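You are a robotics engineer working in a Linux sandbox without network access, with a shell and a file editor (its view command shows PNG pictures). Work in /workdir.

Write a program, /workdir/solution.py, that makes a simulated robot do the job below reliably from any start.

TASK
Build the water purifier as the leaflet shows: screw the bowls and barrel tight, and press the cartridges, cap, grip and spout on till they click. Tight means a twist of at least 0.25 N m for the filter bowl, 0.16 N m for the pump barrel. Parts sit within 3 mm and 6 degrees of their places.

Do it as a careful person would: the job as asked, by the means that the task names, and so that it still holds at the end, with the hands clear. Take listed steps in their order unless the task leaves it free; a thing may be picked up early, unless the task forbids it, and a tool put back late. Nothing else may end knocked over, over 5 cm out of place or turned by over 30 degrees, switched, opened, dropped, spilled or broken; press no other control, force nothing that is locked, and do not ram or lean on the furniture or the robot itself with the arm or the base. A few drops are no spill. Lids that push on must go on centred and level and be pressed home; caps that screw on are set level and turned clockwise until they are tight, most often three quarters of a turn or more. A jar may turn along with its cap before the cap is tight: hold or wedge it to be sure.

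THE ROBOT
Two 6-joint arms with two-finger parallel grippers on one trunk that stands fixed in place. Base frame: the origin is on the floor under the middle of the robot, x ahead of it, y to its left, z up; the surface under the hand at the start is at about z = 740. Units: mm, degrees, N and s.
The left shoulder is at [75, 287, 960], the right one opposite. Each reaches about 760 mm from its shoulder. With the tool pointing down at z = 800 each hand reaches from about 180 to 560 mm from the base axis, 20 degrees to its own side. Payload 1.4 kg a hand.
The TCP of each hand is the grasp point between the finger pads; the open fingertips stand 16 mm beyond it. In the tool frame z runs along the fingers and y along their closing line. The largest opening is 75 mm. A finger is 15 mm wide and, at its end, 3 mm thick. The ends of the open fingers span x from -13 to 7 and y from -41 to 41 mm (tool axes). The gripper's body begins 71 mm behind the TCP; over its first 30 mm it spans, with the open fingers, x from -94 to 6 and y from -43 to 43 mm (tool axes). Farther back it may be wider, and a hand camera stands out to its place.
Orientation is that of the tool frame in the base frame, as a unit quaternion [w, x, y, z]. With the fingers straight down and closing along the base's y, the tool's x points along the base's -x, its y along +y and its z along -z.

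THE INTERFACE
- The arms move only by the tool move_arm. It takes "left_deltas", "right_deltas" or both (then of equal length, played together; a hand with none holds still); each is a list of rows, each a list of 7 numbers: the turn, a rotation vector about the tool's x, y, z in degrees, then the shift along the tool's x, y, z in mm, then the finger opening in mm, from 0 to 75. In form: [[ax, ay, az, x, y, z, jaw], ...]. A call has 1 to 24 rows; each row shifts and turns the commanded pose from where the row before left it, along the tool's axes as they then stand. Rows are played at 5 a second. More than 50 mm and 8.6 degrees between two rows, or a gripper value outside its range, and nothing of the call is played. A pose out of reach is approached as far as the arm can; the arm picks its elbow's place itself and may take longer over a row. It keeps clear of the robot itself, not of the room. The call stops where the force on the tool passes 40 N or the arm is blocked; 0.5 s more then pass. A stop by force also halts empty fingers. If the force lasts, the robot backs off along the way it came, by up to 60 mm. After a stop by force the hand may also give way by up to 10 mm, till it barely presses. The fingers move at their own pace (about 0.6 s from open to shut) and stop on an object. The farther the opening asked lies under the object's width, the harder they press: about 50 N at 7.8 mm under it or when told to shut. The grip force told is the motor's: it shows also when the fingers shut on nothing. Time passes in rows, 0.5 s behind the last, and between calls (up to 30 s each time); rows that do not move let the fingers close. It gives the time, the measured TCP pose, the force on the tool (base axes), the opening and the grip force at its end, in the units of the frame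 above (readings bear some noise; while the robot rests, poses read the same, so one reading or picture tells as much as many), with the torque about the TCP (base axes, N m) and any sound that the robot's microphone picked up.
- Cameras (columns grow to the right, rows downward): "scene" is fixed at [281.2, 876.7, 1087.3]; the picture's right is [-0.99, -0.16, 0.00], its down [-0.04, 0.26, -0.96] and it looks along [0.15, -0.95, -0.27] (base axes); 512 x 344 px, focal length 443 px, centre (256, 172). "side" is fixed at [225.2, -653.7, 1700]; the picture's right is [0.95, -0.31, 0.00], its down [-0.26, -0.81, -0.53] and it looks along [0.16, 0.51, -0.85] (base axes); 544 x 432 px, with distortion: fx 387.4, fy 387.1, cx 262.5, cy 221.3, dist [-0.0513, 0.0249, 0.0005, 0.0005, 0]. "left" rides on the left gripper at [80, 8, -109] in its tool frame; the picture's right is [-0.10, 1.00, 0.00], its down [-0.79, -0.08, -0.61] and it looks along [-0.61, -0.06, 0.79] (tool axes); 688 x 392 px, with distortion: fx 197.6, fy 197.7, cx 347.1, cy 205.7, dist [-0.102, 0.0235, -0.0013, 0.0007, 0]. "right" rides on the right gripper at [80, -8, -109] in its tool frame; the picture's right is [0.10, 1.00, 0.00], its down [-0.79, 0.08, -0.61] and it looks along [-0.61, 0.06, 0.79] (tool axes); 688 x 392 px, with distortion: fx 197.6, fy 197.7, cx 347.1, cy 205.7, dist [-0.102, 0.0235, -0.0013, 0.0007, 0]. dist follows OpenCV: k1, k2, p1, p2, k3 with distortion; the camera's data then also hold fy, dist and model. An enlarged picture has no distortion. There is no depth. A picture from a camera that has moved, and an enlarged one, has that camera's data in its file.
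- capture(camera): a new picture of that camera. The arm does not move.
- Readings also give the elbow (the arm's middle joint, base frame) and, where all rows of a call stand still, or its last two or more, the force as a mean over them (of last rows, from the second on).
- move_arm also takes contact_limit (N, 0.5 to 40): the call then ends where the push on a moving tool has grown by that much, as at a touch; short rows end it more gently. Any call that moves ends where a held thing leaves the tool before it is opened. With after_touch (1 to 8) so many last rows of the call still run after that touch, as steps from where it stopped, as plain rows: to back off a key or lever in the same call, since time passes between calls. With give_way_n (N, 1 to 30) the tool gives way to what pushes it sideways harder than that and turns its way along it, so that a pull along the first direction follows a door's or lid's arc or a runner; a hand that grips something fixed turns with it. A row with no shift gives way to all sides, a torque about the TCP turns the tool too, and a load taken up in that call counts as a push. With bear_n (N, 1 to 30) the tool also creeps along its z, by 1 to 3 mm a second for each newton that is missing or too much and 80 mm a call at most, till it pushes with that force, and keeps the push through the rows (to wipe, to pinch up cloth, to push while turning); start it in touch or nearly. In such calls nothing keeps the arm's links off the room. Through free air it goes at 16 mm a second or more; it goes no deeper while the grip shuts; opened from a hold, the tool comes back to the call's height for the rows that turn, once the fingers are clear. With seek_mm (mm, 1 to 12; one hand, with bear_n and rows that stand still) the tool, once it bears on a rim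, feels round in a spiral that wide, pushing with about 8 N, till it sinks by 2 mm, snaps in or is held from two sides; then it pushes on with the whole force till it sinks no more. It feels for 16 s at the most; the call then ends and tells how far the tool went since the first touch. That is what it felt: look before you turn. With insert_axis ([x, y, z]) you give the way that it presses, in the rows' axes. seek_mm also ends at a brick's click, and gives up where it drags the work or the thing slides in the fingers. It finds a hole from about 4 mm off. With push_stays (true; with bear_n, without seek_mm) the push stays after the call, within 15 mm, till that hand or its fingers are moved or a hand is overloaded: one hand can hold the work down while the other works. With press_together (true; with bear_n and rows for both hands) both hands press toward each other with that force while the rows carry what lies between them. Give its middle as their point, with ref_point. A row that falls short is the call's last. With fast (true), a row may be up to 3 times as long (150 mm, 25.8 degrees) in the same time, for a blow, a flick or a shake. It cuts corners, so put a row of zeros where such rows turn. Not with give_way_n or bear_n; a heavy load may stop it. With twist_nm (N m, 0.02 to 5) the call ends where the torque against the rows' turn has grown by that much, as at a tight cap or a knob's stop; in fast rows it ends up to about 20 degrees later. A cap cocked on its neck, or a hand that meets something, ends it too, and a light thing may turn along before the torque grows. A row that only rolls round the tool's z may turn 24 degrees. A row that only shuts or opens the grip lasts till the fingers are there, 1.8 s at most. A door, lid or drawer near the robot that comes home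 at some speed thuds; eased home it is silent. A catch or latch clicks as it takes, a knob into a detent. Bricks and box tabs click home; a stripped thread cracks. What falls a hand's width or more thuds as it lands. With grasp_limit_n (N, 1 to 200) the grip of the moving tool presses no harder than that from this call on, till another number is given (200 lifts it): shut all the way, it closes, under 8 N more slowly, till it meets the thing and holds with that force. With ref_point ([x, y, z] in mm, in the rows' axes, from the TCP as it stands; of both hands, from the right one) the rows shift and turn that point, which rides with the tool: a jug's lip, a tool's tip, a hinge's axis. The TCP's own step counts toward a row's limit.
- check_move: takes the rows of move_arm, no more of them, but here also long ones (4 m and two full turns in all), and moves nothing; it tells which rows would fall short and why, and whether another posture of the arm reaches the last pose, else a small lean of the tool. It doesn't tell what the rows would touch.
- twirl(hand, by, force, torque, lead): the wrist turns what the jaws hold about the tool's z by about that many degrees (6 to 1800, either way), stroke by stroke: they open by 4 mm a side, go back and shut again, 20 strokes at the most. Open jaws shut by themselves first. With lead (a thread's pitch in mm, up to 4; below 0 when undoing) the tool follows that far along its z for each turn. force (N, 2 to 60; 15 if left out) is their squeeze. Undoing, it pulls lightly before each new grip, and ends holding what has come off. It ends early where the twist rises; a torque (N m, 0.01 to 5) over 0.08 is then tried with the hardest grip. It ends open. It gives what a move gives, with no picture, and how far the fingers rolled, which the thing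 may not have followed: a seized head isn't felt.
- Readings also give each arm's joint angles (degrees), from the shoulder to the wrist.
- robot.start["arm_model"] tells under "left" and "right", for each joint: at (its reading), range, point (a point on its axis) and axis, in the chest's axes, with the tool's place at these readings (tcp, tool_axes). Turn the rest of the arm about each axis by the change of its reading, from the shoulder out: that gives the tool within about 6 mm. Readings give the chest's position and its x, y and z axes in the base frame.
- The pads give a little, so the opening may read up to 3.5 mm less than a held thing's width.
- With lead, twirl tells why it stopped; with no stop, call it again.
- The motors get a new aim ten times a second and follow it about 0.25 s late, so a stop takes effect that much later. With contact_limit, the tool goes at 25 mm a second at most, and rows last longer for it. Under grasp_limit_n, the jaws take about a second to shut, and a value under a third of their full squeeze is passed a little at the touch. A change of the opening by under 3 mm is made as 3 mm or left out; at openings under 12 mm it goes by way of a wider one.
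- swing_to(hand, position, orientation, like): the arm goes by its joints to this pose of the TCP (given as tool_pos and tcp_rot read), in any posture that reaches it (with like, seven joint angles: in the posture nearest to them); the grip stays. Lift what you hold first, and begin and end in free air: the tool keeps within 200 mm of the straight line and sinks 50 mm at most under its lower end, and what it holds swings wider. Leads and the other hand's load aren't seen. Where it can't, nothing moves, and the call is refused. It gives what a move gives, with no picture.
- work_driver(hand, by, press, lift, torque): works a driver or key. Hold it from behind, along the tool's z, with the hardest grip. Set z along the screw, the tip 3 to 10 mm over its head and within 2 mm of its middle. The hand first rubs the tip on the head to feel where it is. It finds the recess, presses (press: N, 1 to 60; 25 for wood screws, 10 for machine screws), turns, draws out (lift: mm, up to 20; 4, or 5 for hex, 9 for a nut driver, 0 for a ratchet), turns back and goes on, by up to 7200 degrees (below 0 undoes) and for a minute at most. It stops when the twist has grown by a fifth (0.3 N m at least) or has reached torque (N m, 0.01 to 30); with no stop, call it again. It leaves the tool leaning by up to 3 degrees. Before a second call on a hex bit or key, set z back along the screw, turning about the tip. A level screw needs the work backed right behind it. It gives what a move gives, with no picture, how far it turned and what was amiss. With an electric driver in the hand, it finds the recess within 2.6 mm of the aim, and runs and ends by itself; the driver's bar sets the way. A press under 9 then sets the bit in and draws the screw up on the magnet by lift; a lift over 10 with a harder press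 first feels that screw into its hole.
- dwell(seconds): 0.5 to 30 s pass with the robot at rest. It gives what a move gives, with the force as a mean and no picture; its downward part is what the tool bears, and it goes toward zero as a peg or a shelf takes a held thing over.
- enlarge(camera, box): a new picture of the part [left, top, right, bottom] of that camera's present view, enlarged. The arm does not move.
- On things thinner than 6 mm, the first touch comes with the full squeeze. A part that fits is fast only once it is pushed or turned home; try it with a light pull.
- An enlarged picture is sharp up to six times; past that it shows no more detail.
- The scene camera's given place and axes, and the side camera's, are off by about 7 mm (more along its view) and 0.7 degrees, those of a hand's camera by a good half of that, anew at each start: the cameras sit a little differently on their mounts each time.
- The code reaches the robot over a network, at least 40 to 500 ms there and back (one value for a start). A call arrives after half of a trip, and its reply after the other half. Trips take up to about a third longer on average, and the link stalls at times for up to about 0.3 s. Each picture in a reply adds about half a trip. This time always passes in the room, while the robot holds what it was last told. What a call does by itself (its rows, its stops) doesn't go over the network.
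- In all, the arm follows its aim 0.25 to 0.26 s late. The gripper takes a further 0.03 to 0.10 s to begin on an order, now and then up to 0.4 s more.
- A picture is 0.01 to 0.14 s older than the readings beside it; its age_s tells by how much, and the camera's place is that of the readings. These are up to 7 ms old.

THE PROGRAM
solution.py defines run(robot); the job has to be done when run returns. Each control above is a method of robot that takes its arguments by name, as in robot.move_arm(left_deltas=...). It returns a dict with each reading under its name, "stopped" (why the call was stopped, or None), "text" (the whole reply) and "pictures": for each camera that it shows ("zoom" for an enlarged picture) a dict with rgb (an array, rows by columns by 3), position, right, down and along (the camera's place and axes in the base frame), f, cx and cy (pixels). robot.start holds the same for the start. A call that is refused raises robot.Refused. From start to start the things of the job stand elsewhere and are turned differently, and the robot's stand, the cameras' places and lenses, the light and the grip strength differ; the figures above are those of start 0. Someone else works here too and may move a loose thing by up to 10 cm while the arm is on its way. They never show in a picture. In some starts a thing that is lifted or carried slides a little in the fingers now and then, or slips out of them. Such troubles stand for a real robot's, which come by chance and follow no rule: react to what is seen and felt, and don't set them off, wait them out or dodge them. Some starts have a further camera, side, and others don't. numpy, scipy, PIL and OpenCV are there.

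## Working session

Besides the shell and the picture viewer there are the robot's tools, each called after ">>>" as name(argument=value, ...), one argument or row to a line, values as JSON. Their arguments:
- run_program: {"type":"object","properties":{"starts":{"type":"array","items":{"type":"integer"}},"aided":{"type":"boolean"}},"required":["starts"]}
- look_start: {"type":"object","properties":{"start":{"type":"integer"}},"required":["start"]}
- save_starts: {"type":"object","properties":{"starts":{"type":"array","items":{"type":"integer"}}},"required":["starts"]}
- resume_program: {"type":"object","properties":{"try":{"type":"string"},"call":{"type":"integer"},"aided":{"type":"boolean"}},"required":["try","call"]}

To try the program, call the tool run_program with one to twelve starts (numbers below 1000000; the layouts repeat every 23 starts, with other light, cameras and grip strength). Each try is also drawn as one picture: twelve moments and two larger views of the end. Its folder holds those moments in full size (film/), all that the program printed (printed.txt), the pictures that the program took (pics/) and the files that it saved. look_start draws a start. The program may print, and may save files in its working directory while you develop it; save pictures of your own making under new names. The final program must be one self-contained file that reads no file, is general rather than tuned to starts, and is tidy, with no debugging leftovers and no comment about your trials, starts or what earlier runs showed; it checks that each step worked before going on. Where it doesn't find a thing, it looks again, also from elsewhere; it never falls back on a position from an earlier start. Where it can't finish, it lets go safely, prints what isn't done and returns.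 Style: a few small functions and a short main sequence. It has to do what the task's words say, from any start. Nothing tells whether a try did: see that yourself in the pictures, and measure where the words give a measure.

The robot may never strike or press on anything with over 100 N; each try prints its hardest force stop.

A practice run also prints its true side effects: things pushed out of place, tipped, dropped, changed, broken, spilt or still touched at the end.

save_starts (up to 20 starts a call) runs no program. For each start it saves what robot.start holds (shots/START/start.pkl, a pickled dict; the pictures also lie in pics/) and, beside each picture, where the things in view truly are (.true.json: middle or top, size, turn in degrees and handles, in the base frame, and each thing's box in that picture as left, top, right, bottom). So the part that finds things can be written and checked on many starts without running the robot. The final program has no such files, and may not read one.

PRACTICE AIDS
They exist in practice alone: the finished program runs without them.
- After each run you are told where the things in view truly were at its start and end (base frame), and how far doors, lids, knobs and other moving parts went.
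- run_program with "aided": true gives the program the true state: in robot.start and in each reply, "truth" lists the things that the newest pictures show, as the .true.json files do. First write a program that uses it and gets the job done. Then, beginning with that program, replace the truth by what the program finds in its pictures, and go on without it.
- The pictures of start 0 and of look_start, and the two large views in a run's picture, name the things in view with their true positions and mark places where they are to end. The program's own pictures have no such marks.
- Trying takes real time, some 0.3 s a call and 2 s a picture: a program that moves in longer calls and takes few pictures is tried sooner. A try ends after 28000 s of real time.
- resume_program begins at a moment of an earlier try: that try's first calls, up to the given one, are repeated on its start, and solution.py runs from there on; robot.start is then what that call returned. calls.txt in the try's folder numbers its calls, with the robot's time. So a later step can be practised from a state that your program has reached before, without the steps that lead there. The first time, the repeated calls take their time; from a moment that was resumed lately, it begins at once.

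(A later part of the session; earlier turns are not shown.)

View /workdir/runs/042_start0/film.png

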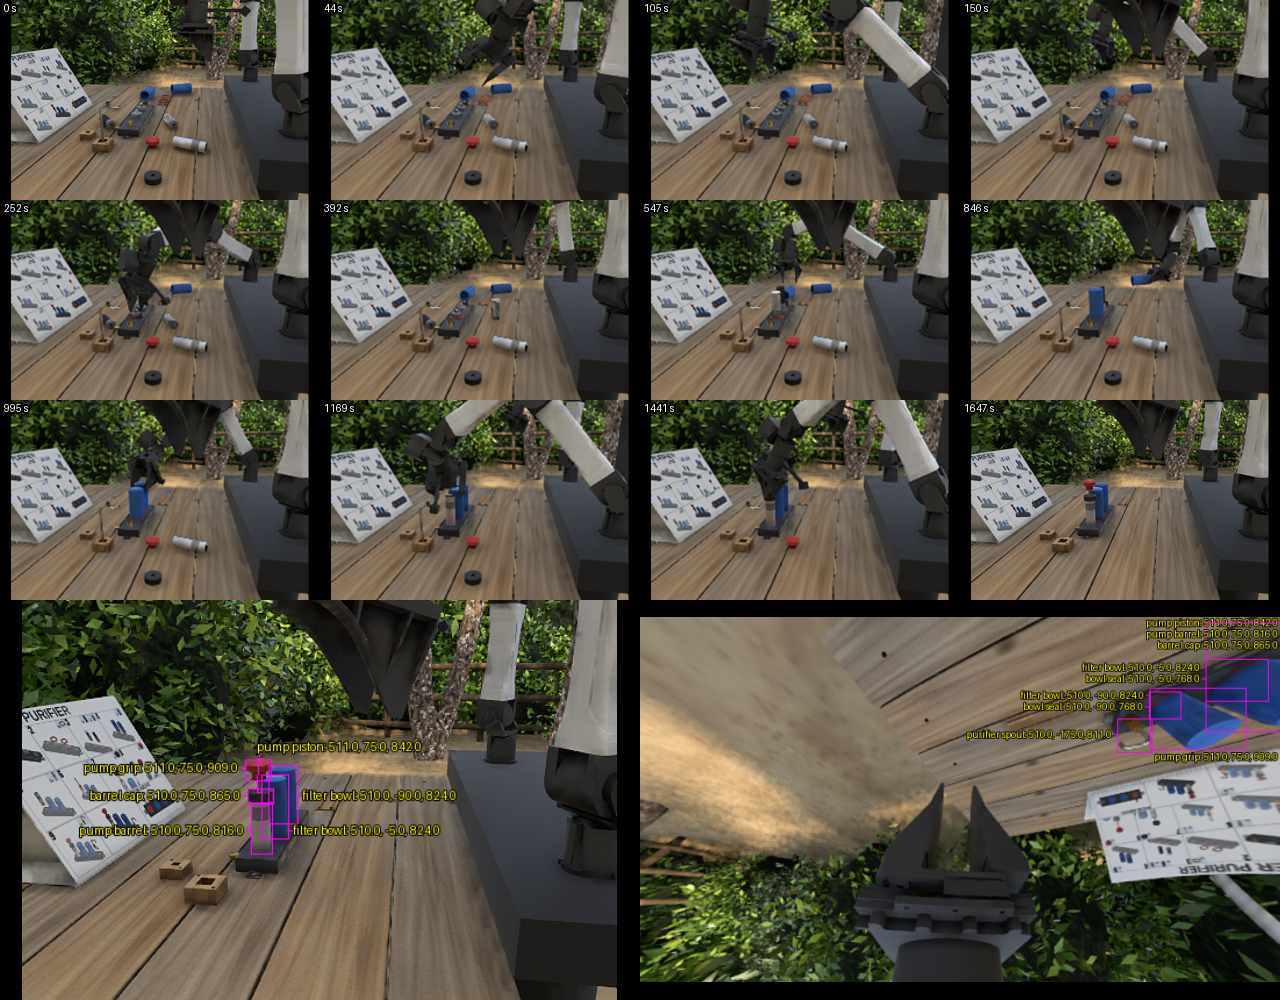

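```bash
cd /workdir; wc -l src/*.py; cat src/a_head.py src/b_shapes.py src/c_parts.py
```

```text
   78 src/a_head.py
  176 src/b_shapes.py
   61 src/c_parts.py
  117 src/c_view.py
  192 src/d_arm.py
  106 src/e_calib.py
   95 src/f_bench.py
  119 src/g_find.py
  152 src/h_plan.py
  132 src/i_hands.py
  219 src/j_fit.py
   97 src/k_main.py
 1544 total
"""Builds the water purifier with two soft arms and their hand cameras.

All poses are 4x4 matrices in mm, in the frame of the purifier's base: the origin lies on the table under
its middle, y points to its pump end and z up. A part's own z runs from its lower end to its upper end.
"""
import collections
import copy
import itertools

import cv2
import numpy as np
from numpy.linalg import inv, norm
from scipy.optimize import least_squares
from scipy.spatial.transform import Rotation


class Failed(Exception):
    """A step did not work."""


# ---------------------------------------------------------------- geometry

X, Y, Z = np.eye(3)


def unit(v):
    return v / (norm(v, axis=-1, keepdims=True) + 1e-12)


def rot(axis, degrees):
    """Turn(s) about the axis x, y or z."""
    a = np.radians(degrees)
    T = np.tile(np.eye(4), np.shape(a) + (1, 1))
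    i, j = {'x': (1, 2), 'y': (2, 0), 'z': (0, 1)}[axis]
    T[..., i, i] = T[..., j, j] = np.cos(a)
    T[..., j, i], T[..., i, j] = np.sin(a), -np.sin(a)
    return T


def shift(x=0, y=0, z=0):
    p = np.stack(np.broadcast_arrays(x, y, z), -1)
    T = np.tile(np.eye(4), p.shape[:-1] + (1, 1))
    T[..., :3, 3] = p
    return T


def frame(rotation, position):
    T = shift(*position)
    T[:3, :3] = rotation.as_matrix()
    return T


def apply(T, points):
    return np.asarray(points, float) @ np.swapaxes(T[..., :3, :3], -1, -2) + (T[:3, 3] if T.ndim == 2 else T[..., None, :3, 3])


def twist(w, centre=np.zeros(3)):
    """The motion that turns by the rotation vector w[:3] about the centre and shifts by w[3:]."""
    R = Rotation.from_rotvec(w[:3], degrees=True)
    return frame(R, centre - R.apply(centre) + w[3:])


def untwist(T, centre=np.zeros(3)):
    return np.r_[Rotation.from_matrix(T[:3, :3]).as_rotvec(degrees=True), apply(T, centre) - centre]


def angle(a, b):
    return np.degrees(np.arccos(np.clip((unit(a) * unit(b)).sum(-1), -1, 1)))


def azimuth(v):
    return np.degrees(np.arctan2(v[..., 1], v[..., 0]))


def wrap(degrees):
    return (degrees + 180) % 360 - 180


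# ---------------------------------------------------------------- shapes

# A material: the change of colour that is met on leaving its outline (zero: any change), and its brightness.
ANY = (0, 0, 0)
PAINT, BLUE, RED = ((1.5, 0, -1.1), 2), ((.8, 0, -.8), 3), ((-.8, .8, 0), 3)
BRASS, WHITE, BLACK = ((-.6, -.3, .8), 5), ((-.33, -.33, -.33), 8), ((.33, .33, .33), 1)
GREY, STEEL, WOOD = (ANY, 4), (ANY, 7), (ANY, 4)


def circle(n):
    a = np.arange(n) * 2 * np.pi / n
    return np.c_[np.cos(a), np.sin(a), 0 * a]


def between(a, b, spacing):
    n = max(int(norm(np.subtract(b, a)) / spacing), 1)
    return a + (np.arange(n)[:, None] + .5) / n * np.subtract(b, a)


def edge_rows(points, along, outward, change):
    """Edge samples: each row holds a point, the edge's direction, its outer side and the change of colour."""
    return np.hstack(np.broadcast_arrays(points, along, outward, change))


def hull(planes):
    """A convex solid: its planes (outward normal, offset), filled up to a common number."""
    planes = np.array(planes, float)
    return np.resize(planes / norm(planes[:, :3], axis=1, keepdims=True), (14, 4))


class Cylinder:
    def __init__(self, radius, z0, z1, material, place=np.eye(4), ends=(1, 1), bores=(0, 0)):
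        """ends: 0 where the rim doesn't show, 1 for a free end, or the material that goes on beyond it."""
        self.radius, self.z, self.material, self.place, self.ends, self.bores = radius, (z0, z1), material, place, ends, bores
        self.solid = hull(np.r_[np.c_[circle(12), [-.97 * radius] * 12], [[*Z, -z1], [*-Z, z0]]]) @ inv(place)
        self.skin = self.points(8)

    def points(self, spacing):
        ring = circle(4 * int(1.5 * self.radius / spacing + 1)) * self.radius
        levels = np.linspace(*self.z, int(np.ptp(self.z) / spacing) + 2)
        return apply(self.place, np.vstack([ring + z * Z for z in levels] + [ring[::2] / 2 + z * Z for z in self.z]))

    def edges(self, eye):
        eye, r, (change, brightness) = apply(inv(self.place), eye), self.radius, self.material
        half = np.degrees(np.arccos(min(r / norm(eye[:2]), 1)))
        rows = [edge_rows(between(r * side + self.z[0] * Z, r * side + self.z[1] * Z, 4), Z, side, change)
                for side in rot('z', azimuth(eye) + np.array([-half, half]))[:, :3, 0]]
        for z, out, end, bore in zip(self.z, (-Z, Z), self.ends, self.bores):
            side = circle(int(10 + 1.4 * r))
            rim, along = r * side + z * Z, np.cross(Z, side)
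            side_seen, face_seen = ((eye - rim) * side).sum(1) > 0, (eye - rim) @ out > 0
            if end == 1:
                rows.append(edge_rows(rim, along, side + out, change)[side_seen != face_seen])
                rows.append(edge_rows(rim, along, side - out, ANY)[side_seen & face_seen])
            elif end:
                rows.append(edge_rows(rim, along, out, np.sign(end[1] - brightness) * np.ones(3) / 3)[side_seen])
            if bore:
                rows.append(edge_rows(bore * side + z * Z, along, -side, ANY)[face_seen][::1 + (bore < r / 2)])
        return moved_edges(self.place, np.vstack(rows))


class Box:
    def __init__(self, low, high, material, bevel=0.):
        self.low, self.high, self.material, self.bevel = np.array(low, float), np.array(high, float), material, bevel
        self.solid = hull(np.r_[np.c_[np.eye(3), .6 * bevel - self.high], np.c_[-np.eye(3), self.low + .6 * bevel]])
        self.skin = self.points(16)

    def points(self, spacing):
        axes = [np.linspace(a, b, int((b - a) / spacing) + 2) for a, b in zip(self.low, self.high)]
        grid = np.stack(np.meshgrid(*axes), -1).reshape(-1, 3)
        return grid[((grid == self.high) | (grid == self.low) & (Z == 0)).any(1)]

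    def edges(self, eye):
        middle, half, rows = (self.low + self.high) / 2, (self.high - self.low) / 2 - self.bevel, []
        for n, m, along in [(s * n, t * m, np.cross(n, m)) for n, m in ((X, Y), (X, Z), (Y, Z)) for s in (-1, 1) for t in (-1, 1)]:
            corner = middle + (n + m) * half
            a, b = (eye - corner) @ n, (eye - corner) @ m
            if a * b < 0:
                out = unit(abs(b) * n + abs(a) * m)
                points = between(corner - along * half, corner + along * half, 6) + self.bevel * out
                rows.append(edge_rows(points, along, out, self.material[0]))
        return np.vstack(rows)


class Fingertips:
    """The outline of the open fingers as the hand's camera sees it, in the tool frame."""
    middle = np.zeros(3)
    lines = [((6.5, 40.2, 14.5), (6.5, 44.4, -9), Y), ((6.5, 45.9, -14), (6.5, 50.9, -26), Y), ((5.5, 37.5, 16), (-2, 37.5, 16), Z),
             ((-7.3, 37.5, 14), (-24.6, 37.5, -8), Z - X), ((6.2, 37.8, 16), (6.2, 39.7, 16), Z)]

    def edges(self, pose, eye):
        return moved_edges(pose, np.vstack([edge_rows(between(a * m, b * m, 1 if a[2] != b[2] else .4), unit(b * m - a * m), out * m, PAINT[0])
                                            for a, b, out in self.lines for m in (X + Y + Z, X - Y + Z)]))


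def moved_edges(T, rows):
    R = T[:3, :3].T
    return np.c_[rows[:, :3] @ R + T[:3, 3], rows[:, 3:6] @ R, rows[:, 6:9] @ R, rows[:, 9:]]


def hidden(points, eye, solids):
    """Which points the solids hide from the eye."""
    a = solids[..., :3] @ points.T + solids[..., 3:] + .4
    b = solids[..., :3] @ eye[:, None] + solids[..., 3:] + .4
    crossing = a / (a - b + 1e-12)
    enters = np.where(a > 0, np.where(b < 0, crossing, 9), 0).max(1)
    leaves = np.where((a <= 0) & (b > 0), crossing, 1).min(1)
    return (enters < leaves).any(0)


class Shape:
    """A rigid thing made of cylinders and boxes."""

    def __init__(self, *pieces):
        self.pieces = pieces
        self.solids = np.array([p.solid for p in pieces])
        self.skin = np.vstack([p.skin for p in pieces])
        self.middle = (self.skin.min(0) + self.skin.max(0)) / 2

    def edges(self, pose, eye):
        """The edges that the thing shows to the eye at that pose."""
        eye = apply(inv(pose), eye)
        rows = np.vstack([p.edges(eye) for p in self.pieces])
        return moved_edges(pose, rows[~hidden(rows[:, :3], eye, self.solids)])


def tube(radius, path, material):
    """Cylinders along a path of (x, z) points."""
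    return [Cylinder(radius, 0, np.hypot(c - a, d - b), material, shift(a, 0, b) @ rot('y', np.degrees(np.arctan2(c - a, d - b))),
                     (0, int((c, d) == path[-1]))) for (a, b), (c, d) in zip(path, path[1:])]


def cartridge(material):
    return Shape(Cylinder(16.5, 0, 14, GREY, ends=(1, material), bores=(6.5, 0)), Cylinder(16.1, 14, 74, material, ends=(0, 0)),
                 Cylinder(16.5, 74, 80, material, ends=(0, 1)))


PUMP, SEDIMENT, CARBON, OUT = (shift(0, y, 25.8) for y in (105, 25, -60, -125))
BASE = Shape(
    Box((-36.4, -144.6, .9), (36.4, 144.6, 25.8), PAINT, bevel=2), Box((-11, 145, 0), (11, 166.5, 4.4), BLUE),
    Box((-11, -166.5, 0), (11, -145, 4.4), BLUE), Cylinder(11.9, 0, 18, BRASS, OUT, bores=(0, 6.4)),
    Cylinder(10.8, 0, 10, BRASS, PUMP, (1, 0)), Cylinder(9.5, 10, 14.2, BRASS, PUMP, (0, 1)),
    *[piece for boss in (SEDIMENT, CARBON) for piece in (
        Cylinder(20.5, 0, 12, WHITE, boss, (0, 0)), Cylinder(19.1, 12, 18.2, WHITE, boss, (0, 1)), Cylinder(5, 18, 28.4, WHITE, boss, (0, 1)))])
SEAL = Shape(Cylinder(26.5, 0, 4, RED, bores=(21.1, 21.1)))
BOWL = Shape(Cylinder(27, 0, 104, BLUE, bores=(22.5, 0)), Cylinder(17, 104, 108, BLUE, ends=(0, 0)))
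BARREL = Shape(Cylinder(16, 0, 58.5, STEEL, ends=(1, 0), bores=(12.6, 0)), Cylinder(16.3, 58.5, 82, GREY, ends=(STEEL, STEEL)),
               Cylinder(16, 82, 100, STEEL, ends=(0, 1), bores=(0, 13)))
PISTON = Shape(Cylinder(11, 0, 12, RED), Cylinder(3.9, 12, 125, STEEL, ends=(0, 1)))
CAP = Shape(Cylinder(21, 0, 15, BLACK, bores=(16.5, 4.5)))
GRIP = Shape(Cylinder(12, 0, 17, RED, ends=(1, 0)), Cylinder(21, 17, 27, RED), Cylinder(13, 27, 31, RED, ends=(0, 0)))
SPOUT = Shape(Cylinder(5.8, 0, 20, BRASS, ends=(1, 0)), Cylinder(10, 20, 40, BRASS),
              *tube(4.3, [(0, 40), (0, 68), (2.3, 76.5), (8.5, 82.7), (17, 85), (32.5, 85), (40.6, 81.6), (44, 73.5), (44, 65)], STEEL))
HOLDER = Shape(Box((-24.5, -24.5, 0), (24.5, 24.5, 25), WOOD))
RACK = Shape(Box((-23, -74, 0), (23, 74, 4), WOOD), Box((-17, -74, 0), (-11, 74, 10), WOOD), Box((11, -74, 0), (17, 74, 10), WOOD))


def hand_solids(gap):
    """The hand in the tool frame: fingers, body, wrist and camera."""
    fingers = [hull([(0, -s, 0, gap / 2), (0, s, .3, -gap / 2 - 7.5), (1, 0, 0, -7), (0, 0, 1, -16), (0, 0, -1, -60),
                     (-54, 0, 57, -1180), (-1, 0, 0, -101), (0, s, 0, -gap / 2 - 26)]) for s in (-1, 1)]
    return np.r_[fingers, HAND.solids]


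def finger_points(gap):
    outline = [(7, 0, -48), (7, 0, 16), (-3, 0, 16), (-60, 0, -38), (-101, 0, -48), (-40, 0, -48), (-10, 0, 0)]
    points = np.vstack([outline] + [between(a, b, 8) for a, b in zip(outline, outline[1:])])
    thickness = np.interp(points[:, 2:], [-50, -10, 16], [26, 7, 2.7])
    return np.vstack([points + side * Y * (gap / 2 + share * thickness) for side in (-1, 1) for share in (0, 1)])


HAND = Shape(Box((-101, -43, -85), (6, 43, -48), GREY), Cylinder(32, -200, -85, GREY, shift(x=-44)),
             Box((-15, -14, -132), (75, 14, -114), GREY), Cylinder(14.5, -21, 21, GREY, shift(87.3, 0, -118.5) @ rot('x', 90)))
HAND_POINTS = np.vstack([piece.points(spacing) for piece, spacing in zip(HAND.pieces, (18, 20, 18, 9))])


# ---------------------------------------------------------------- the parts

TILTS, SPINS = np.r_[-145:50:10, -140, -40, 50, 54, 58, 65:130:10, 130:146:5], np.arange(0, 360, 9)


def lying(height, slope=0, spin=0):
    return shift(z=height) @ rot('y', 90 + slope) @ rot('z', spin)


def within(points, solids, margin=0):
    """Whether any of the points (of each set) is inside one of the solids."""
    depths = points @ solids[..., :3].reshape(-1, 3).T + solids[..., 3].ravel()
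    return (depths.reshape(*points.shape[:-1], *solids.shape[:2]).max(-1) < margin).any((-1, -2))


class Part:
    """A loose part, where it is (pose) and where it belongs (seat).

    rests: how it may rest on the table. holds: where to grip it (height or place, width, depth between the fingers, way off its axis).
    mark: a stretch of its length, and by how much that is lighter or rougher than the same stretch at its other end.
    fill: the share of its outline that has its colour. 
    mouths: the heights over its seat at which it has to pass an edge, and how well it has to be lined up there.
    """

    def __init__(self, name, shape, colour, seat, mouths, rests, holds, mark=None, fill=1., keyed=False, squeeze=200, torque=0):
        self.name, self.shape, self.colour, self.seat, self.mouths, self.torque = name, shape, colour, seat, mouths, torque
        self.mark, self.fill, self.keyed, self.squeeze, self.entry = mark, fill, keyed, squeeze, mouths[0][0]
        self.pose, self.last_seen, self.placed, self.fast, self.fitted = None, None, False, False, False
        self.rests = [shift(*-apply(rest, shape.middle)[:2]) @ rest for rest in rests]
        self.spots = np.array([hold[0] if np.ndim(hold[0]) else shift(z=hold[0]) for hold in holds])
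        self.widths, self.depths, aside = np.transpose([(*hold, 0)[1:4] for hold in holds])
        self.grasps = (self.spots[:, None, None] @ rot('z', SPINS) @ rot('y', 180 - TILTS[:, None])
                       @ shift(2.8 - .3 * self.depths, aside, -self.depths)[:, None, None])
        self.clear = np.array([[~within(apply(inv(row), shape.skin), hand_solids(width + 4)) for row in rows]
                               for rows, width in zip(self.grasps, self.widths)])

    @property
    def middle(self):
        return apply(self.pose, self.shape.middle)


def purifier_parts():
    """The parts in the order of the leaflet."""
    upright, bosses = np.eye(4), (SEDIMENT, CARBON)
    return [
        *(Part('seal', SEAL, 'red', boss @ shift(z=22), [(4, .7)], [shift(z=10), upright], [(2, 5.4, 13, y) for y in (-23.8, 23.8)],
               fill=.35, squeeze=20) for boss in bosses),
        *(Part(f'{name} cartridge', cartridge(material), 'grey', boss @ shift(z=18.2), [(10, .8)], [lying(16.5), upright],
               [(66, 32.5, 6), (68, 32.5, 12), (40, 32.5, 8), (12, 32.5, 12)], (5, 13, cue, contrast))
          for name, material, boss, cue, contrast in (('sediment', WHITE, SEDIMENT, 'rough', -.42), ('carbon', BLACK, CARBON, 'light', .4))),
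        *(Part('bowl', BOWL, 'blue', boss @ shift(z=4), [(94, 2.5), (14, 1.2)], [lying(27), upright],
               [(88, 54, 2), (90, 54, 12), (55, 54, 7), (14, 54, 12)], (76, 98, 'rough', .25), torque=.25) for boss in bosses),
        Part('barrel', BARREL, 'grey', PUMP, [(14, 1.2)], [lying(16.2), upright],
             [(85, 32.5, 6), (88, 32.5, 12), (50, 32.5, 8), (12, 32.5, 12)], (62, 78, 'light', -.17), torque=.16),
        Part('piston', PISTON, 'red', PUMP @ shift(z=14.2), [(86, 1)], [shift(z=4), lying(11, 3.4)], [(112, 7.8, 6)], fill=.12),
        Part('cap', CAP, 'grey', PUMP @ shift(z=91.5), [(37.5, .5), (8.5, .8)], [upright], [(10, 42, 12)]),
        Part('grip', GRIP, 'red', PUMP @ shift(z=127), [(12, .5)], [upright], [(22, 42, 6), (24, 42, 12)]),
        Part('spout', SPOUT, 'brass', OUT @ rot('z', -90), [(18, .6)], [lying(10, 0, -83), lying(10, 0, 83)],
             [(29, 20, 9), (29, 20, 12), (74, 8.6, 4), (55, 8.6, 10), (shift(24, 0, 85) @ rot('y', 90), 8.6, 11)], fill=.4, keyed=True)]
```

```bash
cd /workdir; cat src/c_view.py src/d_arm.py src/e_calib.py
```

```text
# ---------------------------------------------------------------- pictures

class View:
    """A picture without distortion, the pose of its camera and the solids that stand in its way."""

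    def __init__(self, picture, pose, screens):
        self.rgb, self.pose, self.screens = picture['rgb'], pose, screens
        self.f, self.centre = picture['f'], np.array([picture['cx'], picture['cy']]) - .5
        self.image = cv2.GaussianBlur(np.sqrt(self.rgb.astype(np.float32) + 4), (0, 0), .7)

    def behind(self, solids):
        """The same view with further solids in its way."""
        view = copy.copy(self)
        view.screens = np.r_[self.screens, solids @ self.pose]
        return view

    def local(self, points):
        return (points - self.pose[:3, 3]) @ self.pose[:3, :3]

    def project(self, points):
        p = self.local(points)
        return self.centre + self.f * p[..., :2] / np.maximum(p[..., 2:], 1)

    def covers(self, pixels):
        return ((pixels > 3) & (pixels < np.array(self.rgb.shape[1::-1]) - 4)).all(-1)

    def sees(self, points):
        return self.covers(self.project(points)) & ~hidden(self.local(points), np.zeros(3), self.screens)

    def normals(self, edges):
        """Where the edges lie in the picture, and their outward directions there."""
        pixels = self.project(edges[:, :3])
        normal = unit(self.project(edges[:, :3] + .1 * edges[:, 3:6]) - pixels) @ [[0, 1], [-1, 0]]
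        outward = self.project(edges[:, :3] + .1 * edges[:, 6:9]) - pixels
        return pixels, normal * np.where((outward * normal).sum(1) < 0, -1, 1)[:, None]


def sample(image, pixels):
    p = pixels.astype(np.float32).reshape(len(pixels), -1, 2)
    values = cv2.remap(image, p[..., 0], p[..., 1], cv2.INTER_LINEAR, borderMode=cv2.BORDER_REPLICATE)
    return values.reshape(pixels.shape[:-1] + image.shape[2:])


def contrast(steps, change):
    """How strong the colour steps are, and how strong in the way that is expected."""
    grey = steps.mean(-1, keepdims=True)
    strength = np.sqrt(grey[..., 0] ** 2 + 4 * ((steps - grey) ** 2).mean(-1))
    return strength, np.where(change.any(-1), np.maximum((steps * change).sum(-1), 0), .7 * strength)


def nearest_edges(view, edges, reach):
    """For each edge sample: the way (px) to the picture's edge, the trust in it and the direction."""
    pixels, normal = view.normals(edges)
    k = np.arange(-int(2 * reach) - 3, int(2 * reach) + 4)
    across = pixels[:, None] + k[:, None] * normal[:, None]
    along = 1.5 * normal[:, None] @ [[0, 1], [-1, 0]]
    colours = sum(sample(view.image, across + s * along) for s in (-1, 0, 1)) / 3
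    strength, fitting = contrast(colours[:, 2:] - colours[:, :-2], edges[:, None, 9:])
    before, here, after, fitting, k = strength[:, :-2], strength[:, 1:-1], strength[:, 2:], fitting[:, 1:-1], k[2:-2]
    merit = np.where((here >= before) & (here > after), fitting / (fitting + .6), 0) * np.exp(-.5 * (k / reach) ** 2)
    best = np.arange(len(edges)), merit.argmax(1)
    way = k[best[1]] + np.clip((before - after) / (2 * (before - 2 * here + after) - 1e-6), -.5, .5)[best]
    return way, (merit[best] > 0) * fitting[best] ** 2 / (fitting[best] ** 2 + .09), normal


def fit(shape, pose, views, spread, reach=6, colours=True):
    """Moves the pose till the shape's edges lie on those of the pictures. Gives it and the share of edges met.

    spread: how far it may be expected to turn (degrees) and shift (mm), about and along the world's axes.
    colours: whether the edges have to show the changes of colour that they do against the table.
    """
    prior, start, met = np.diag(1 / np.square(spread, dtype=float)), pose, 0
    for reach in np.repeat(np.geomspace(reach, 1.3, 5), 2):
        centre, rows = apply(pose, shape.middle), []
        for view in views:
            edges = shape.edges(pose, view.pose[:3, 3])
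            edges = edges[view.sees(edges[:, :3])]
            edges[:, 9:] *= colours
            if len(edges):
                way, trust, normal = nearest_edges(view, edges, reach)
                p = view.local(edges[:, :3])
                pull = view.f / p[:, 2:] * np.c_[normal, -(normal * p[:, :2]).sum(1) / p[:, 2]] @ view.pose[:3, :3].T
                rows.append(np.c_[np.radians(np.cross(edges[:, :3] - centre, pull)), pull, way, trust])
        if sum(map(len, rows)) < 12:
            return start, 0
        rows, step = np.vstack(rows), np.zeros(6)
        J, way, trust = rows[:, :6], rows[:, 6], rows[:, 7]
        back = prior @ untwist(start @ inv(pose), centre)
        for _ in range(4):
            weight = trust / (1 + (2 * (way - J @ step) / reach) ** 2) ** 2 / reach
            step = np.linalg.solve(J.T * weight @ J + prior, J.T * weight @ way + back)
        pose, met = twist(step, centre) @ pose, np.mean(trust * (abs(way - J @ step) < 1.3))
    return pose, met


def search(shape, poses, view, span, count=3):
    """Slides each of the poses over the table by up to span mm; gives those that meet the most edges."""
    pixel = norm(apply(poses[0], shape.middle) - view.pose[:3, 3]) / view.f
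    step = max(span / 30, 2 * pixel, 2.5)
    blur = cv2.GaussianBlur(view.image, (0, 0), .5 * step / pixel)
    slopes = [cv2.Sobel(blur, cv2.CV_32F, i, 1 - i) * (step / pixel / 5) for i in (1, 0)]
    offsets = np.stack(np.meshgrid(*[np.arange(-span, span + 1, step)] * 2, [0]), -1).reshape(-1, 3)
    found = []
    for pose in poses:
        edges = shape.edges(pose, view.pose[:3, 3])
        edges = edges[::len(edges) // 70 + 1]
        normal = view.normals(edges)[1].astype(np.float32)[:, None, :, None]
        pixels = view.project(edges[:, None, :3] + offsets)
        gx, gy = (sample(s, pixels) for s in slopes)
        fitting = contrast(gx * normal[:, :, 0] + gy * normal[:, :, 1], edges[:, None, 9:].astype(np.float32))[1]
        askew = contrast(gx * normal[:, :, 1] - gy * normal[:, :, 0], np.zeros(3))[0]
        fitting = np.maximum(fitting - askew, 0) * view.covers(pixels)
        merit = (fitting / (fitting + .4)).mean(0)
        found.append((merit.max(), shift(*offsets[merit.argmax()]) @ pose))
    return [pose for _, pose in sorted(found, key=lambda f: -f[0])[:count]]


# ---------------------------------------------------------------- arms

LOW, HIGH = np.array([-100, -80, 32, -84, -84, -114]), np.array([100, 112, 165, 84, 84, 114])
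FOREARM, CRANK = np.hypot(60, 245), np.degrees(np.arctan2(60, 245))
FRICTION = np.array([.28, .6, .22, .22, .42, .35])
STIFFNESS = np.array([80, 80, 80, 10, 10, 10])
FLEX = .05
TABLE = 740
OPEN = 75


def links(side, q):
    """The poses of elbow, wrist and tool in the robot's frame for the joint angles q."""
    q = np.moveaxis(q, -1, 0)
    elbow = shift(60, 300 * side, 960) @ rot('z', q[0]) @ shift(20) @ rot('y', q[1]) @ shift(z=264) @ rot('y', q[2])
    wrist = elbow @ shift(-60, 0, 245) @ rot('y', q[3]) @ shift(z=74)
    return elbow, wrist, wrist @ rot('x', q[4]) @ rot('z', q[5]) @ shift(44, 0, 166.3)


def forward(side, q):
    return links(side, q)[2]


def inverse(side, T):
    """The joint angles for the tool's pose in the robot's frame; NaN where it is out of reach."""
    wrist = (T @ [-44, 0, -166.3, 1])[..., :3] - [60, 300 * side, 960]
    M = rot('z', -azimuth(wrist)) @ T
    pitch = np.radians((np.degrees(np.arctan2(M[..., 0, 2], M[..., 2, 2])) + 40) % 360 - 40)
    r, z = np.hypot(wrist[..., 0], wrist[..., 1]) - 20 - 74 * np.sin(pitch), wrist[..., 2] - 74 * np.cos(pitch)
    with np.errstate(invalid='ignore'):
        bend = np.arccos((r * r + z * z - 264 ** 2 - FOREARM ** 2) / (2 * 264 * FOREARM))
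    lift = np.arctan2(r, z) - np.arctan2(FOREARM * np.sin(bend), 264 + FOREARM * np.cos(bend))
    q = [np.radians(azimuth(wrist)), lift, bend, pitch - lift - bend,
         np.arcsin(np.clip(-M[..., 1, 2], -1, 1)), np.arctan2(M[..., 1, 0], M[..., 1, 1])]
    return np.degrees(np.stack(q, -1)) + [0, 0, CRANK, -CRANK, 0, 0]


def camera_pose(picture):
    return frame(Rotation.from_matrix(np.transpose([picture[k] for k in ('right', 'down', 'along')])), picture['position'])


def straight(a, b):
    """Poses along the straight way from a to b."""
    w = untwist(b @ inv(a), a[:3, 3])
    n = int(max(norm(w[:3]) / 4, norm(w[3:]) / 8)) + 1
    return np.array([twist(w * k / n, a[:3, 3]) @ a for k in range(1, n + 1)])


class Arm:
    """One arm: turns its readings into true poses and drives it against the friction of its joints."""

    def __init__(self, robot, name):
        self.robot, self.name, self.side = robot, name, 1 if name == 'left' else -1
        self.offset, self.sag, self.stand = np.zeros(6), np.zeros(3), np.array([-530., 0, -TABLE])
        self.fix, self.jaw, self.part, self.hold, self.anchor = np.eye(4), OPEN, None, None, None
        self.read(robot.start)
        self.aim, self.lead, self.lens = self.q, np.zeros(6), robot.start['pictures'][name]
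        self.mount = self.told_mount = inv(forward(self.side, self.q)) @ camera_pose(self.lens)

    def read(self, reply):
        w, x, y, z = reply[self.name + '_tcp_rot']
        self.q = inverse(self.side, frame(Rotation.from_quat([x, y, z, w]), reply[self.name + '_tool_pos']))
        self.gap, self.force = reply[self.name + '_finger_gap'], np.array(reply[self.name + '_contact_force'])
        self.torque = np.array(reply[self.name + '_ft_torque'])

    def error(self, q):
        """By how much the joints truly stand beyond their readings."""
        levers = np.sin(np.radians(np.cumsum(q[..., 1:4], -1))) * [1, 1, .8]
        error = np.zeros_like(q) + self.offset
        error[..., 1:4] += self.sag * np.cumsum(levers[..., ::-1], -1)[..., ::-1]
        return error

    def pose_at(self, q):
        return self.fix @ shift(*self.stand) @ forward(self.side, q + self.error(q))

    @property
    def pose(self):
        return self.pose_at(self.q)

    @property
    def droop(self):
        """How far the tool hangs below its aim."""
        return (self.pose_at(self.aim - self.lead) - self.pose)[2, 3]

    @property
    def shoulder(self):
        return self.stand + [60, 300 * self.side, 960]

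    def joints(self, T):
        """The readings at which the tool truly has that pose."""
        q = inverse(self.side, inv(self.fix @ shift(*self.stand)) @ T)
        return q - self.error(q - self.offset)

    def room(self, T):
        """Degrees left to the nearest joint limit at that pose; below zero where it is out of reach."""
        q = self.joints(T)
        return np.nan_to_num(np.minimum(q - LOW, HIGH - q).min(-1), nan=-99)

    def send(self, aims, **options):
        """Plays rows that take the arm's aim through these joint angles."""
        poses = forward(self.side, np.vstack([self.aim, *aims]))
        rows = [[*map(float, untwist(inv(a) @ b)), float(self.jaw)] for a, b in zip(poses, poses[1:])]
        reply = self.robot.move_arm(**{self.name + '_deltas': rows}, **options)
        self.read(reply)
        self.aim = self.q if reply['stopped'] else aims[-1]
        heard = reply['text'].partition('heard:')[2].partition('\n')[0]
        if self.part and self.part.placed and ('snap' in heard or 'click' in heard):
            self.part.fast = True
        if self.part and self.gap < 2:
            raise Failed(f'the {self.part.name} slipped out of the fingers')
        return reply

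    def follow(self, path, pace=30, free=True, **options):
        """Goes along a path of joint readings at about pace mm a row; a free arm also makes up for its droop."""
        path = np.vstack([self.q, *path])
        if np.isnan(path).any():
            raise Failed(f'the {self.name} arm cannot reach there')
        poses = forward(self.side, path)
        turns = Rotation.from_matrix((inv(poses[:-1]) @ poses[1:])[:, :3, :3]).magnitude()
        lengths = np.r_[0, np.cumsum(np.maximum(norm(np.diff(poses[:, :3, 3], axis=0), axis=1), 320 * turns))]
        n = int(lengths[-1] / pace) + 2
        marks = lengths[-1] * np.clip((np.arange(n + 1) - .5) / (n - 1), 0, 1)
        steps = np.transpose([np.interp(marks, lengths, column) for column in path.T])
        aims, bias = [], (self.aim - self.q - self.lead) * free
        for before, q in zip(steps, steps[1:]):
            self.lead = np.clip(self.lead + 8 * (q - before), -FRICTION, FRICTION)
            aims.append(q + self.lead + bias)
        for k in range(0, len(aims), 24):
            reply = self.send(aims[k:k + 24], **options)
            if reply['stopped']:
                break
        return reply

    def move(self, T, pace=20, **options):
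        """Takes the tool straight to a pose."""
        return self.follow(self.joints(straight(self.pose, T)), pace, **options)

    def land(self, T, point):
        """Comes down to a pose with all joints sliding, the one way in which the arm stops twice at about the same place."""
        turns = 3 * unit(np.array(list(itertools.product((-1, -.4, .4, 1), repeat=3))))
        q = self.joints(np.array([[twist(share * np.r_[turn, 15 * Z], point) @ T for share in (1, .5, 0)] for turn in turns]))
        slides = (q[:, 0] - q[:, 2]) / FRICTION
        merit = abs(slides[:, :5]).min(1) + 9 * (slides[:, 0] > 0) + 3 * (slides[:, :5] * self.lead[:5] < 0).sum(1) / 5
        return checked(self, self.follow(q[np.nan_to_num(merit).argmax()], 5))

    def strain(self, q, point, force, torque=np.zeros(3)):
        """How far the aim must lie beyond q for the tool to push and twist so at that point (N, N m)."""
        motions = np.array([untwist(T, point) for T in self.pose_at(q + .01 * np.eye(6)) @ inv(self.pose_at(q))]) * 100
        return np.degrees((motions[:, :3] @ torque + np.degrees(motions[:, 3:]) @ force / 1000) / STIFFNESS)

    def lean(self, aim, **options):
        if np.isnan(aim).any():
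            raise Failed(f'the {self.name} arm cannot reach there')
        return self.send(np.linspace(self.aim, aim, 3 + int(abs(aim - self.aim).sum() / 5))[1:], **options)

    def push(self, T, point, most, rise=2.5):
        """Takes the tool straight down to T, against up to so many N, and eases off; a click ends it, too."""
        bias, force = self.aim - self.q, 0
        left = untwist(self.pose @ inv(T), point)[5]
        for _ in range(60):
            q = self.joints(shift(z=left - 3) @ T)
            strain = self.strain(q, point, -force * Z)
            reply = self.lean(q + bias + (1 + FLEX) * strain)
            here = self.q - FLEX * strain * (not reply['stopped'])
            before, left = left, untwist(self.pose_at(here) @ inv(T), point)[5]
            note('push', F=force, left=left, at=untwist(self.pose_at(here) @ inv(T), point)[:5], read=self.force)
            if self.part and self.part.fast or reply['stopped'] or left < 0 or force == most and before - left < .7:
                break
            force = np.clip(force + rise * np.clip(1 - (before - left) / 2.5, -2, 1), 0, most)
        self.lean(here + bias)

    def grip(self, jaw, **options):
        self.jaw = jaw
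        return self.send([self.aim], **options)

    def look(self, points=None):
        """An enlarged picture that holds these points, or all that lies before the fingers."""
        height, width = self.lens['rgb'].shape[:2]
        centre, box = np.array([self.lens['cx'], self.lens['cy']]), np.array([width / 4, 0, width * 3 / 4, height / 2])
        if points is not None:
            p = apply(inv(self.pose @ self.mount), points)
            p = np.clip(p[:, :2] / np.maximum(p[:, 2:], 1), -1.3, 1.3)
            r2 = (p ** 2).sum(1, keepdims=True)
            pixels = centre + self.lens['f'] * p * (1 + self.lens['dist'][0] * r2 + self.lens['dist'][1] * r2 ** 2)
            half = np.maximum(np.ptp(pixels, axis=0) / 2 + 5, np.array([width, height]) / 12)
            middle = np.clip((pixels.min(0) + pixels.max(0)) / 2, half, [width, height] - half)
            box = np.clip(np.r_[middle - half, middle + half], 0, [width, height] * 2)
        picture = self.robot.enlarge(camera=self.name, box=[int(b) for b in box])['pictures']['zoom']
        self.q = inverse(self.side, camera_pose(picture) @ inv(self.told_mount))
        return View(picture, self.pose @ self.mount, hand_solids(self.gap)[:3] @ self.mount)


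# ---------------------------------------------------------------- calibration

def viewpoints(arm, target, near, far, roll=0):
    """Postures, high over the table, from which the hand's camera sees the target; the steepest looks come first."""
    rng = np.random.default_rng(0)
    way, roll = unit(rng.normal([.5, 0, -1], .6, (2000, 3))), rng.uniform(-roll, roll, 2000)
    eyes = target - way * rng.uniform(near, far, (2000, 1))
    radial = azimuth(eyes - arm.shoulder)
    upright = wrap(azimuth(way) - radial) * -way[:, 2]
    poses = (shift(*eyes.T) @ rot('z', azimuth(way)) @ rot('y', angle(way, Z)) @ rot('z', roll + upright)
             @ rot('y', 15) @ shift(-80, 0, 109))[np.argsort(way[:, 2])]
    return arm.joints(poses[(arm.room(poses) > 4) & (poses[:, 2, 3] > 215) & (poses[:, 0, 3] - arm.stand[0] > 270)])


def parking(arm):
    return np.array([30 * arm.side, 0, 85, 80, 0, 0])


def swing(arm, q):
    """Goes by the joints to q."""
    arm.fix = np.eye(4)
    reply = arm.follow(np.linspace(arm.q, q, 30)[1:], 36)
    if reply['stopped']:
        raise Failed(f'the {arm.name} arm was stopped: {reply["stopped"]}')


def find_base(view, span):
    """Where the base seems to be for a camera whose pose is known only roughly, and the share of its edges met."""
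    guesses = [shift(z=z) @ rot('x', tilt) @ rot('z', yaw) for z in (-22, 0, 22) for tilt in (-4, 0, 4) for yaw in (-7, -3.5, 0, 3.5, 7)]
    found = [search(BASE, [rot('y', lean) @ guess for lean in (-4, 0, 4)], view, 20, 1)[0] for guess in search(BASE, guesses, view, span, 4)]
    return max((fit(BASE, pose, [view], [4, 4, 4, 30, 30, 20], 8) for pose in found), key=lambda f: f[1])


def measure_mount(arm):
    """Learns where the camera sits on the hand from a picture of the fingertips."""
    view = arm.look(apply(arm.pose, [(0, y, z) for y in (-55, 55) for z in (-25, 30)]))
    view.pose, view.screens = np.eye(4), view.screens[:0]
    guesses = search(Fingertips(), shift(z=np.arange(-12, 13, 4)) @ inv(arm.told_mount), view, 14)
    hand, met = max((fit(Fingertips(), guess, [view], [.3, .3, .3, 5, 5, 5], 8) for guess in guesses), key=lambda f: f[1])
    if met > .55:
        arm.mount = inv(hand)
    return met > .55


def tune(arm, sights, mount):
    """Fits the arm's joint errors, stand and camera mount to sights of the base: (readings, true camera pose)."""
    stand = np.r_[arm.stand[:2], -TABLE]
    q, cameras = (np.array(column) for column in zip(*sights))

    def misfit(x):
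        arm.offset, arm.stand, arm.mount, arm.sag = x[:6], stand + x[6:9], twist(x[9:15], 10 * Z) @ mount, x[15:]
        errors = [untwist(e) / [.2, .3, .15, .6, .6, .6] for e in arm.pose_at(q) @ arm.mount @ inv(cameras)]
        return np.r_[np.ravel(errors), x / np.repeat([2.5, 60, 1, .3, .4, .15, .4], [6, 2, 1, 3, 3, 2, 1])]

    start = least_squares(misfit, np.zeros(18)).x
    misfit(least_squares(misfit, start, loss='soft_l1').x)


def varied(arm, q, count):
    """A short tour through so many of the postures, as unlike each other as can be."""
    chosen = [arm.q]
    for _ in range(count):
        chosen.append(q[np.min([norm(q - c, axis=1) for c in chosen], 0).argmax()])
    tour = [chosen.pop(0)]
    while chosen:
        tour.append(chosen.pop(int(np.argmin([abs(c - tour[-1]).max() for c in chosen]))))
    return tour[1:]


def calibrate(arm):
    """Finds the base, then learns the arm's errors from pictures of it."""
    first = arm.stand
    for aside, distance in ((0, 500), (150, 480), (-150, 480), (0, 400)):
        arm.stand = first + [0, aside, 0]
        swing(arm, viewpoints(arm, np.zeros(3), distance - 20, distance + 20)[0])
        if measure_mount(arm):
            view = arm.look()
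            base, met = find_base(view, 200)
            if met > .6:
                break
    else:
        raise Failed('the base is not to be seen')
    arm.stand = arm.stand - base[:3, 3] * [1, 1, 0]
    mount, shots, sights = arm.mount, [(arm.q, view)], [(arm.q, inv(base) @ view.pose)]
    tune(arm, sights, mount)
    for q in varied(arm, viewpoints(arm, 26 * Z, 290, 420, 90), 8):
        swing(arm, q)
        view = arm.look(BASE.skin * 1.15)
        base, met = find_base(view, 45) if len(sights) < 5 else fit(BASE, np.eye(4), [view], [1, 1, 1, 5, 5, 5], 12)
        shots.append((arm.q, view))
        if met > .6:
            sights.append((arm.q, inv(base) @ view.pose))
            tune(arm, sights, mount)
    for _ in range(2):
        sights = []
        for q, view in shots:
            view.pose = arm.pose_at(q) @ arm.mount
            base, met = fit(BASE, np.eye(4), [view], [.5, .5, .5, 3, 3, 3], 5)
            if met > .55:
                sights.append((q, inv(base) @ view.pose))
        if len(sights) < 6:
            raise Failed(f'the {arm.name} arm could not be calibrated')
        tune(arm, sights, mount)
    swing(arm, parking(arm))
```

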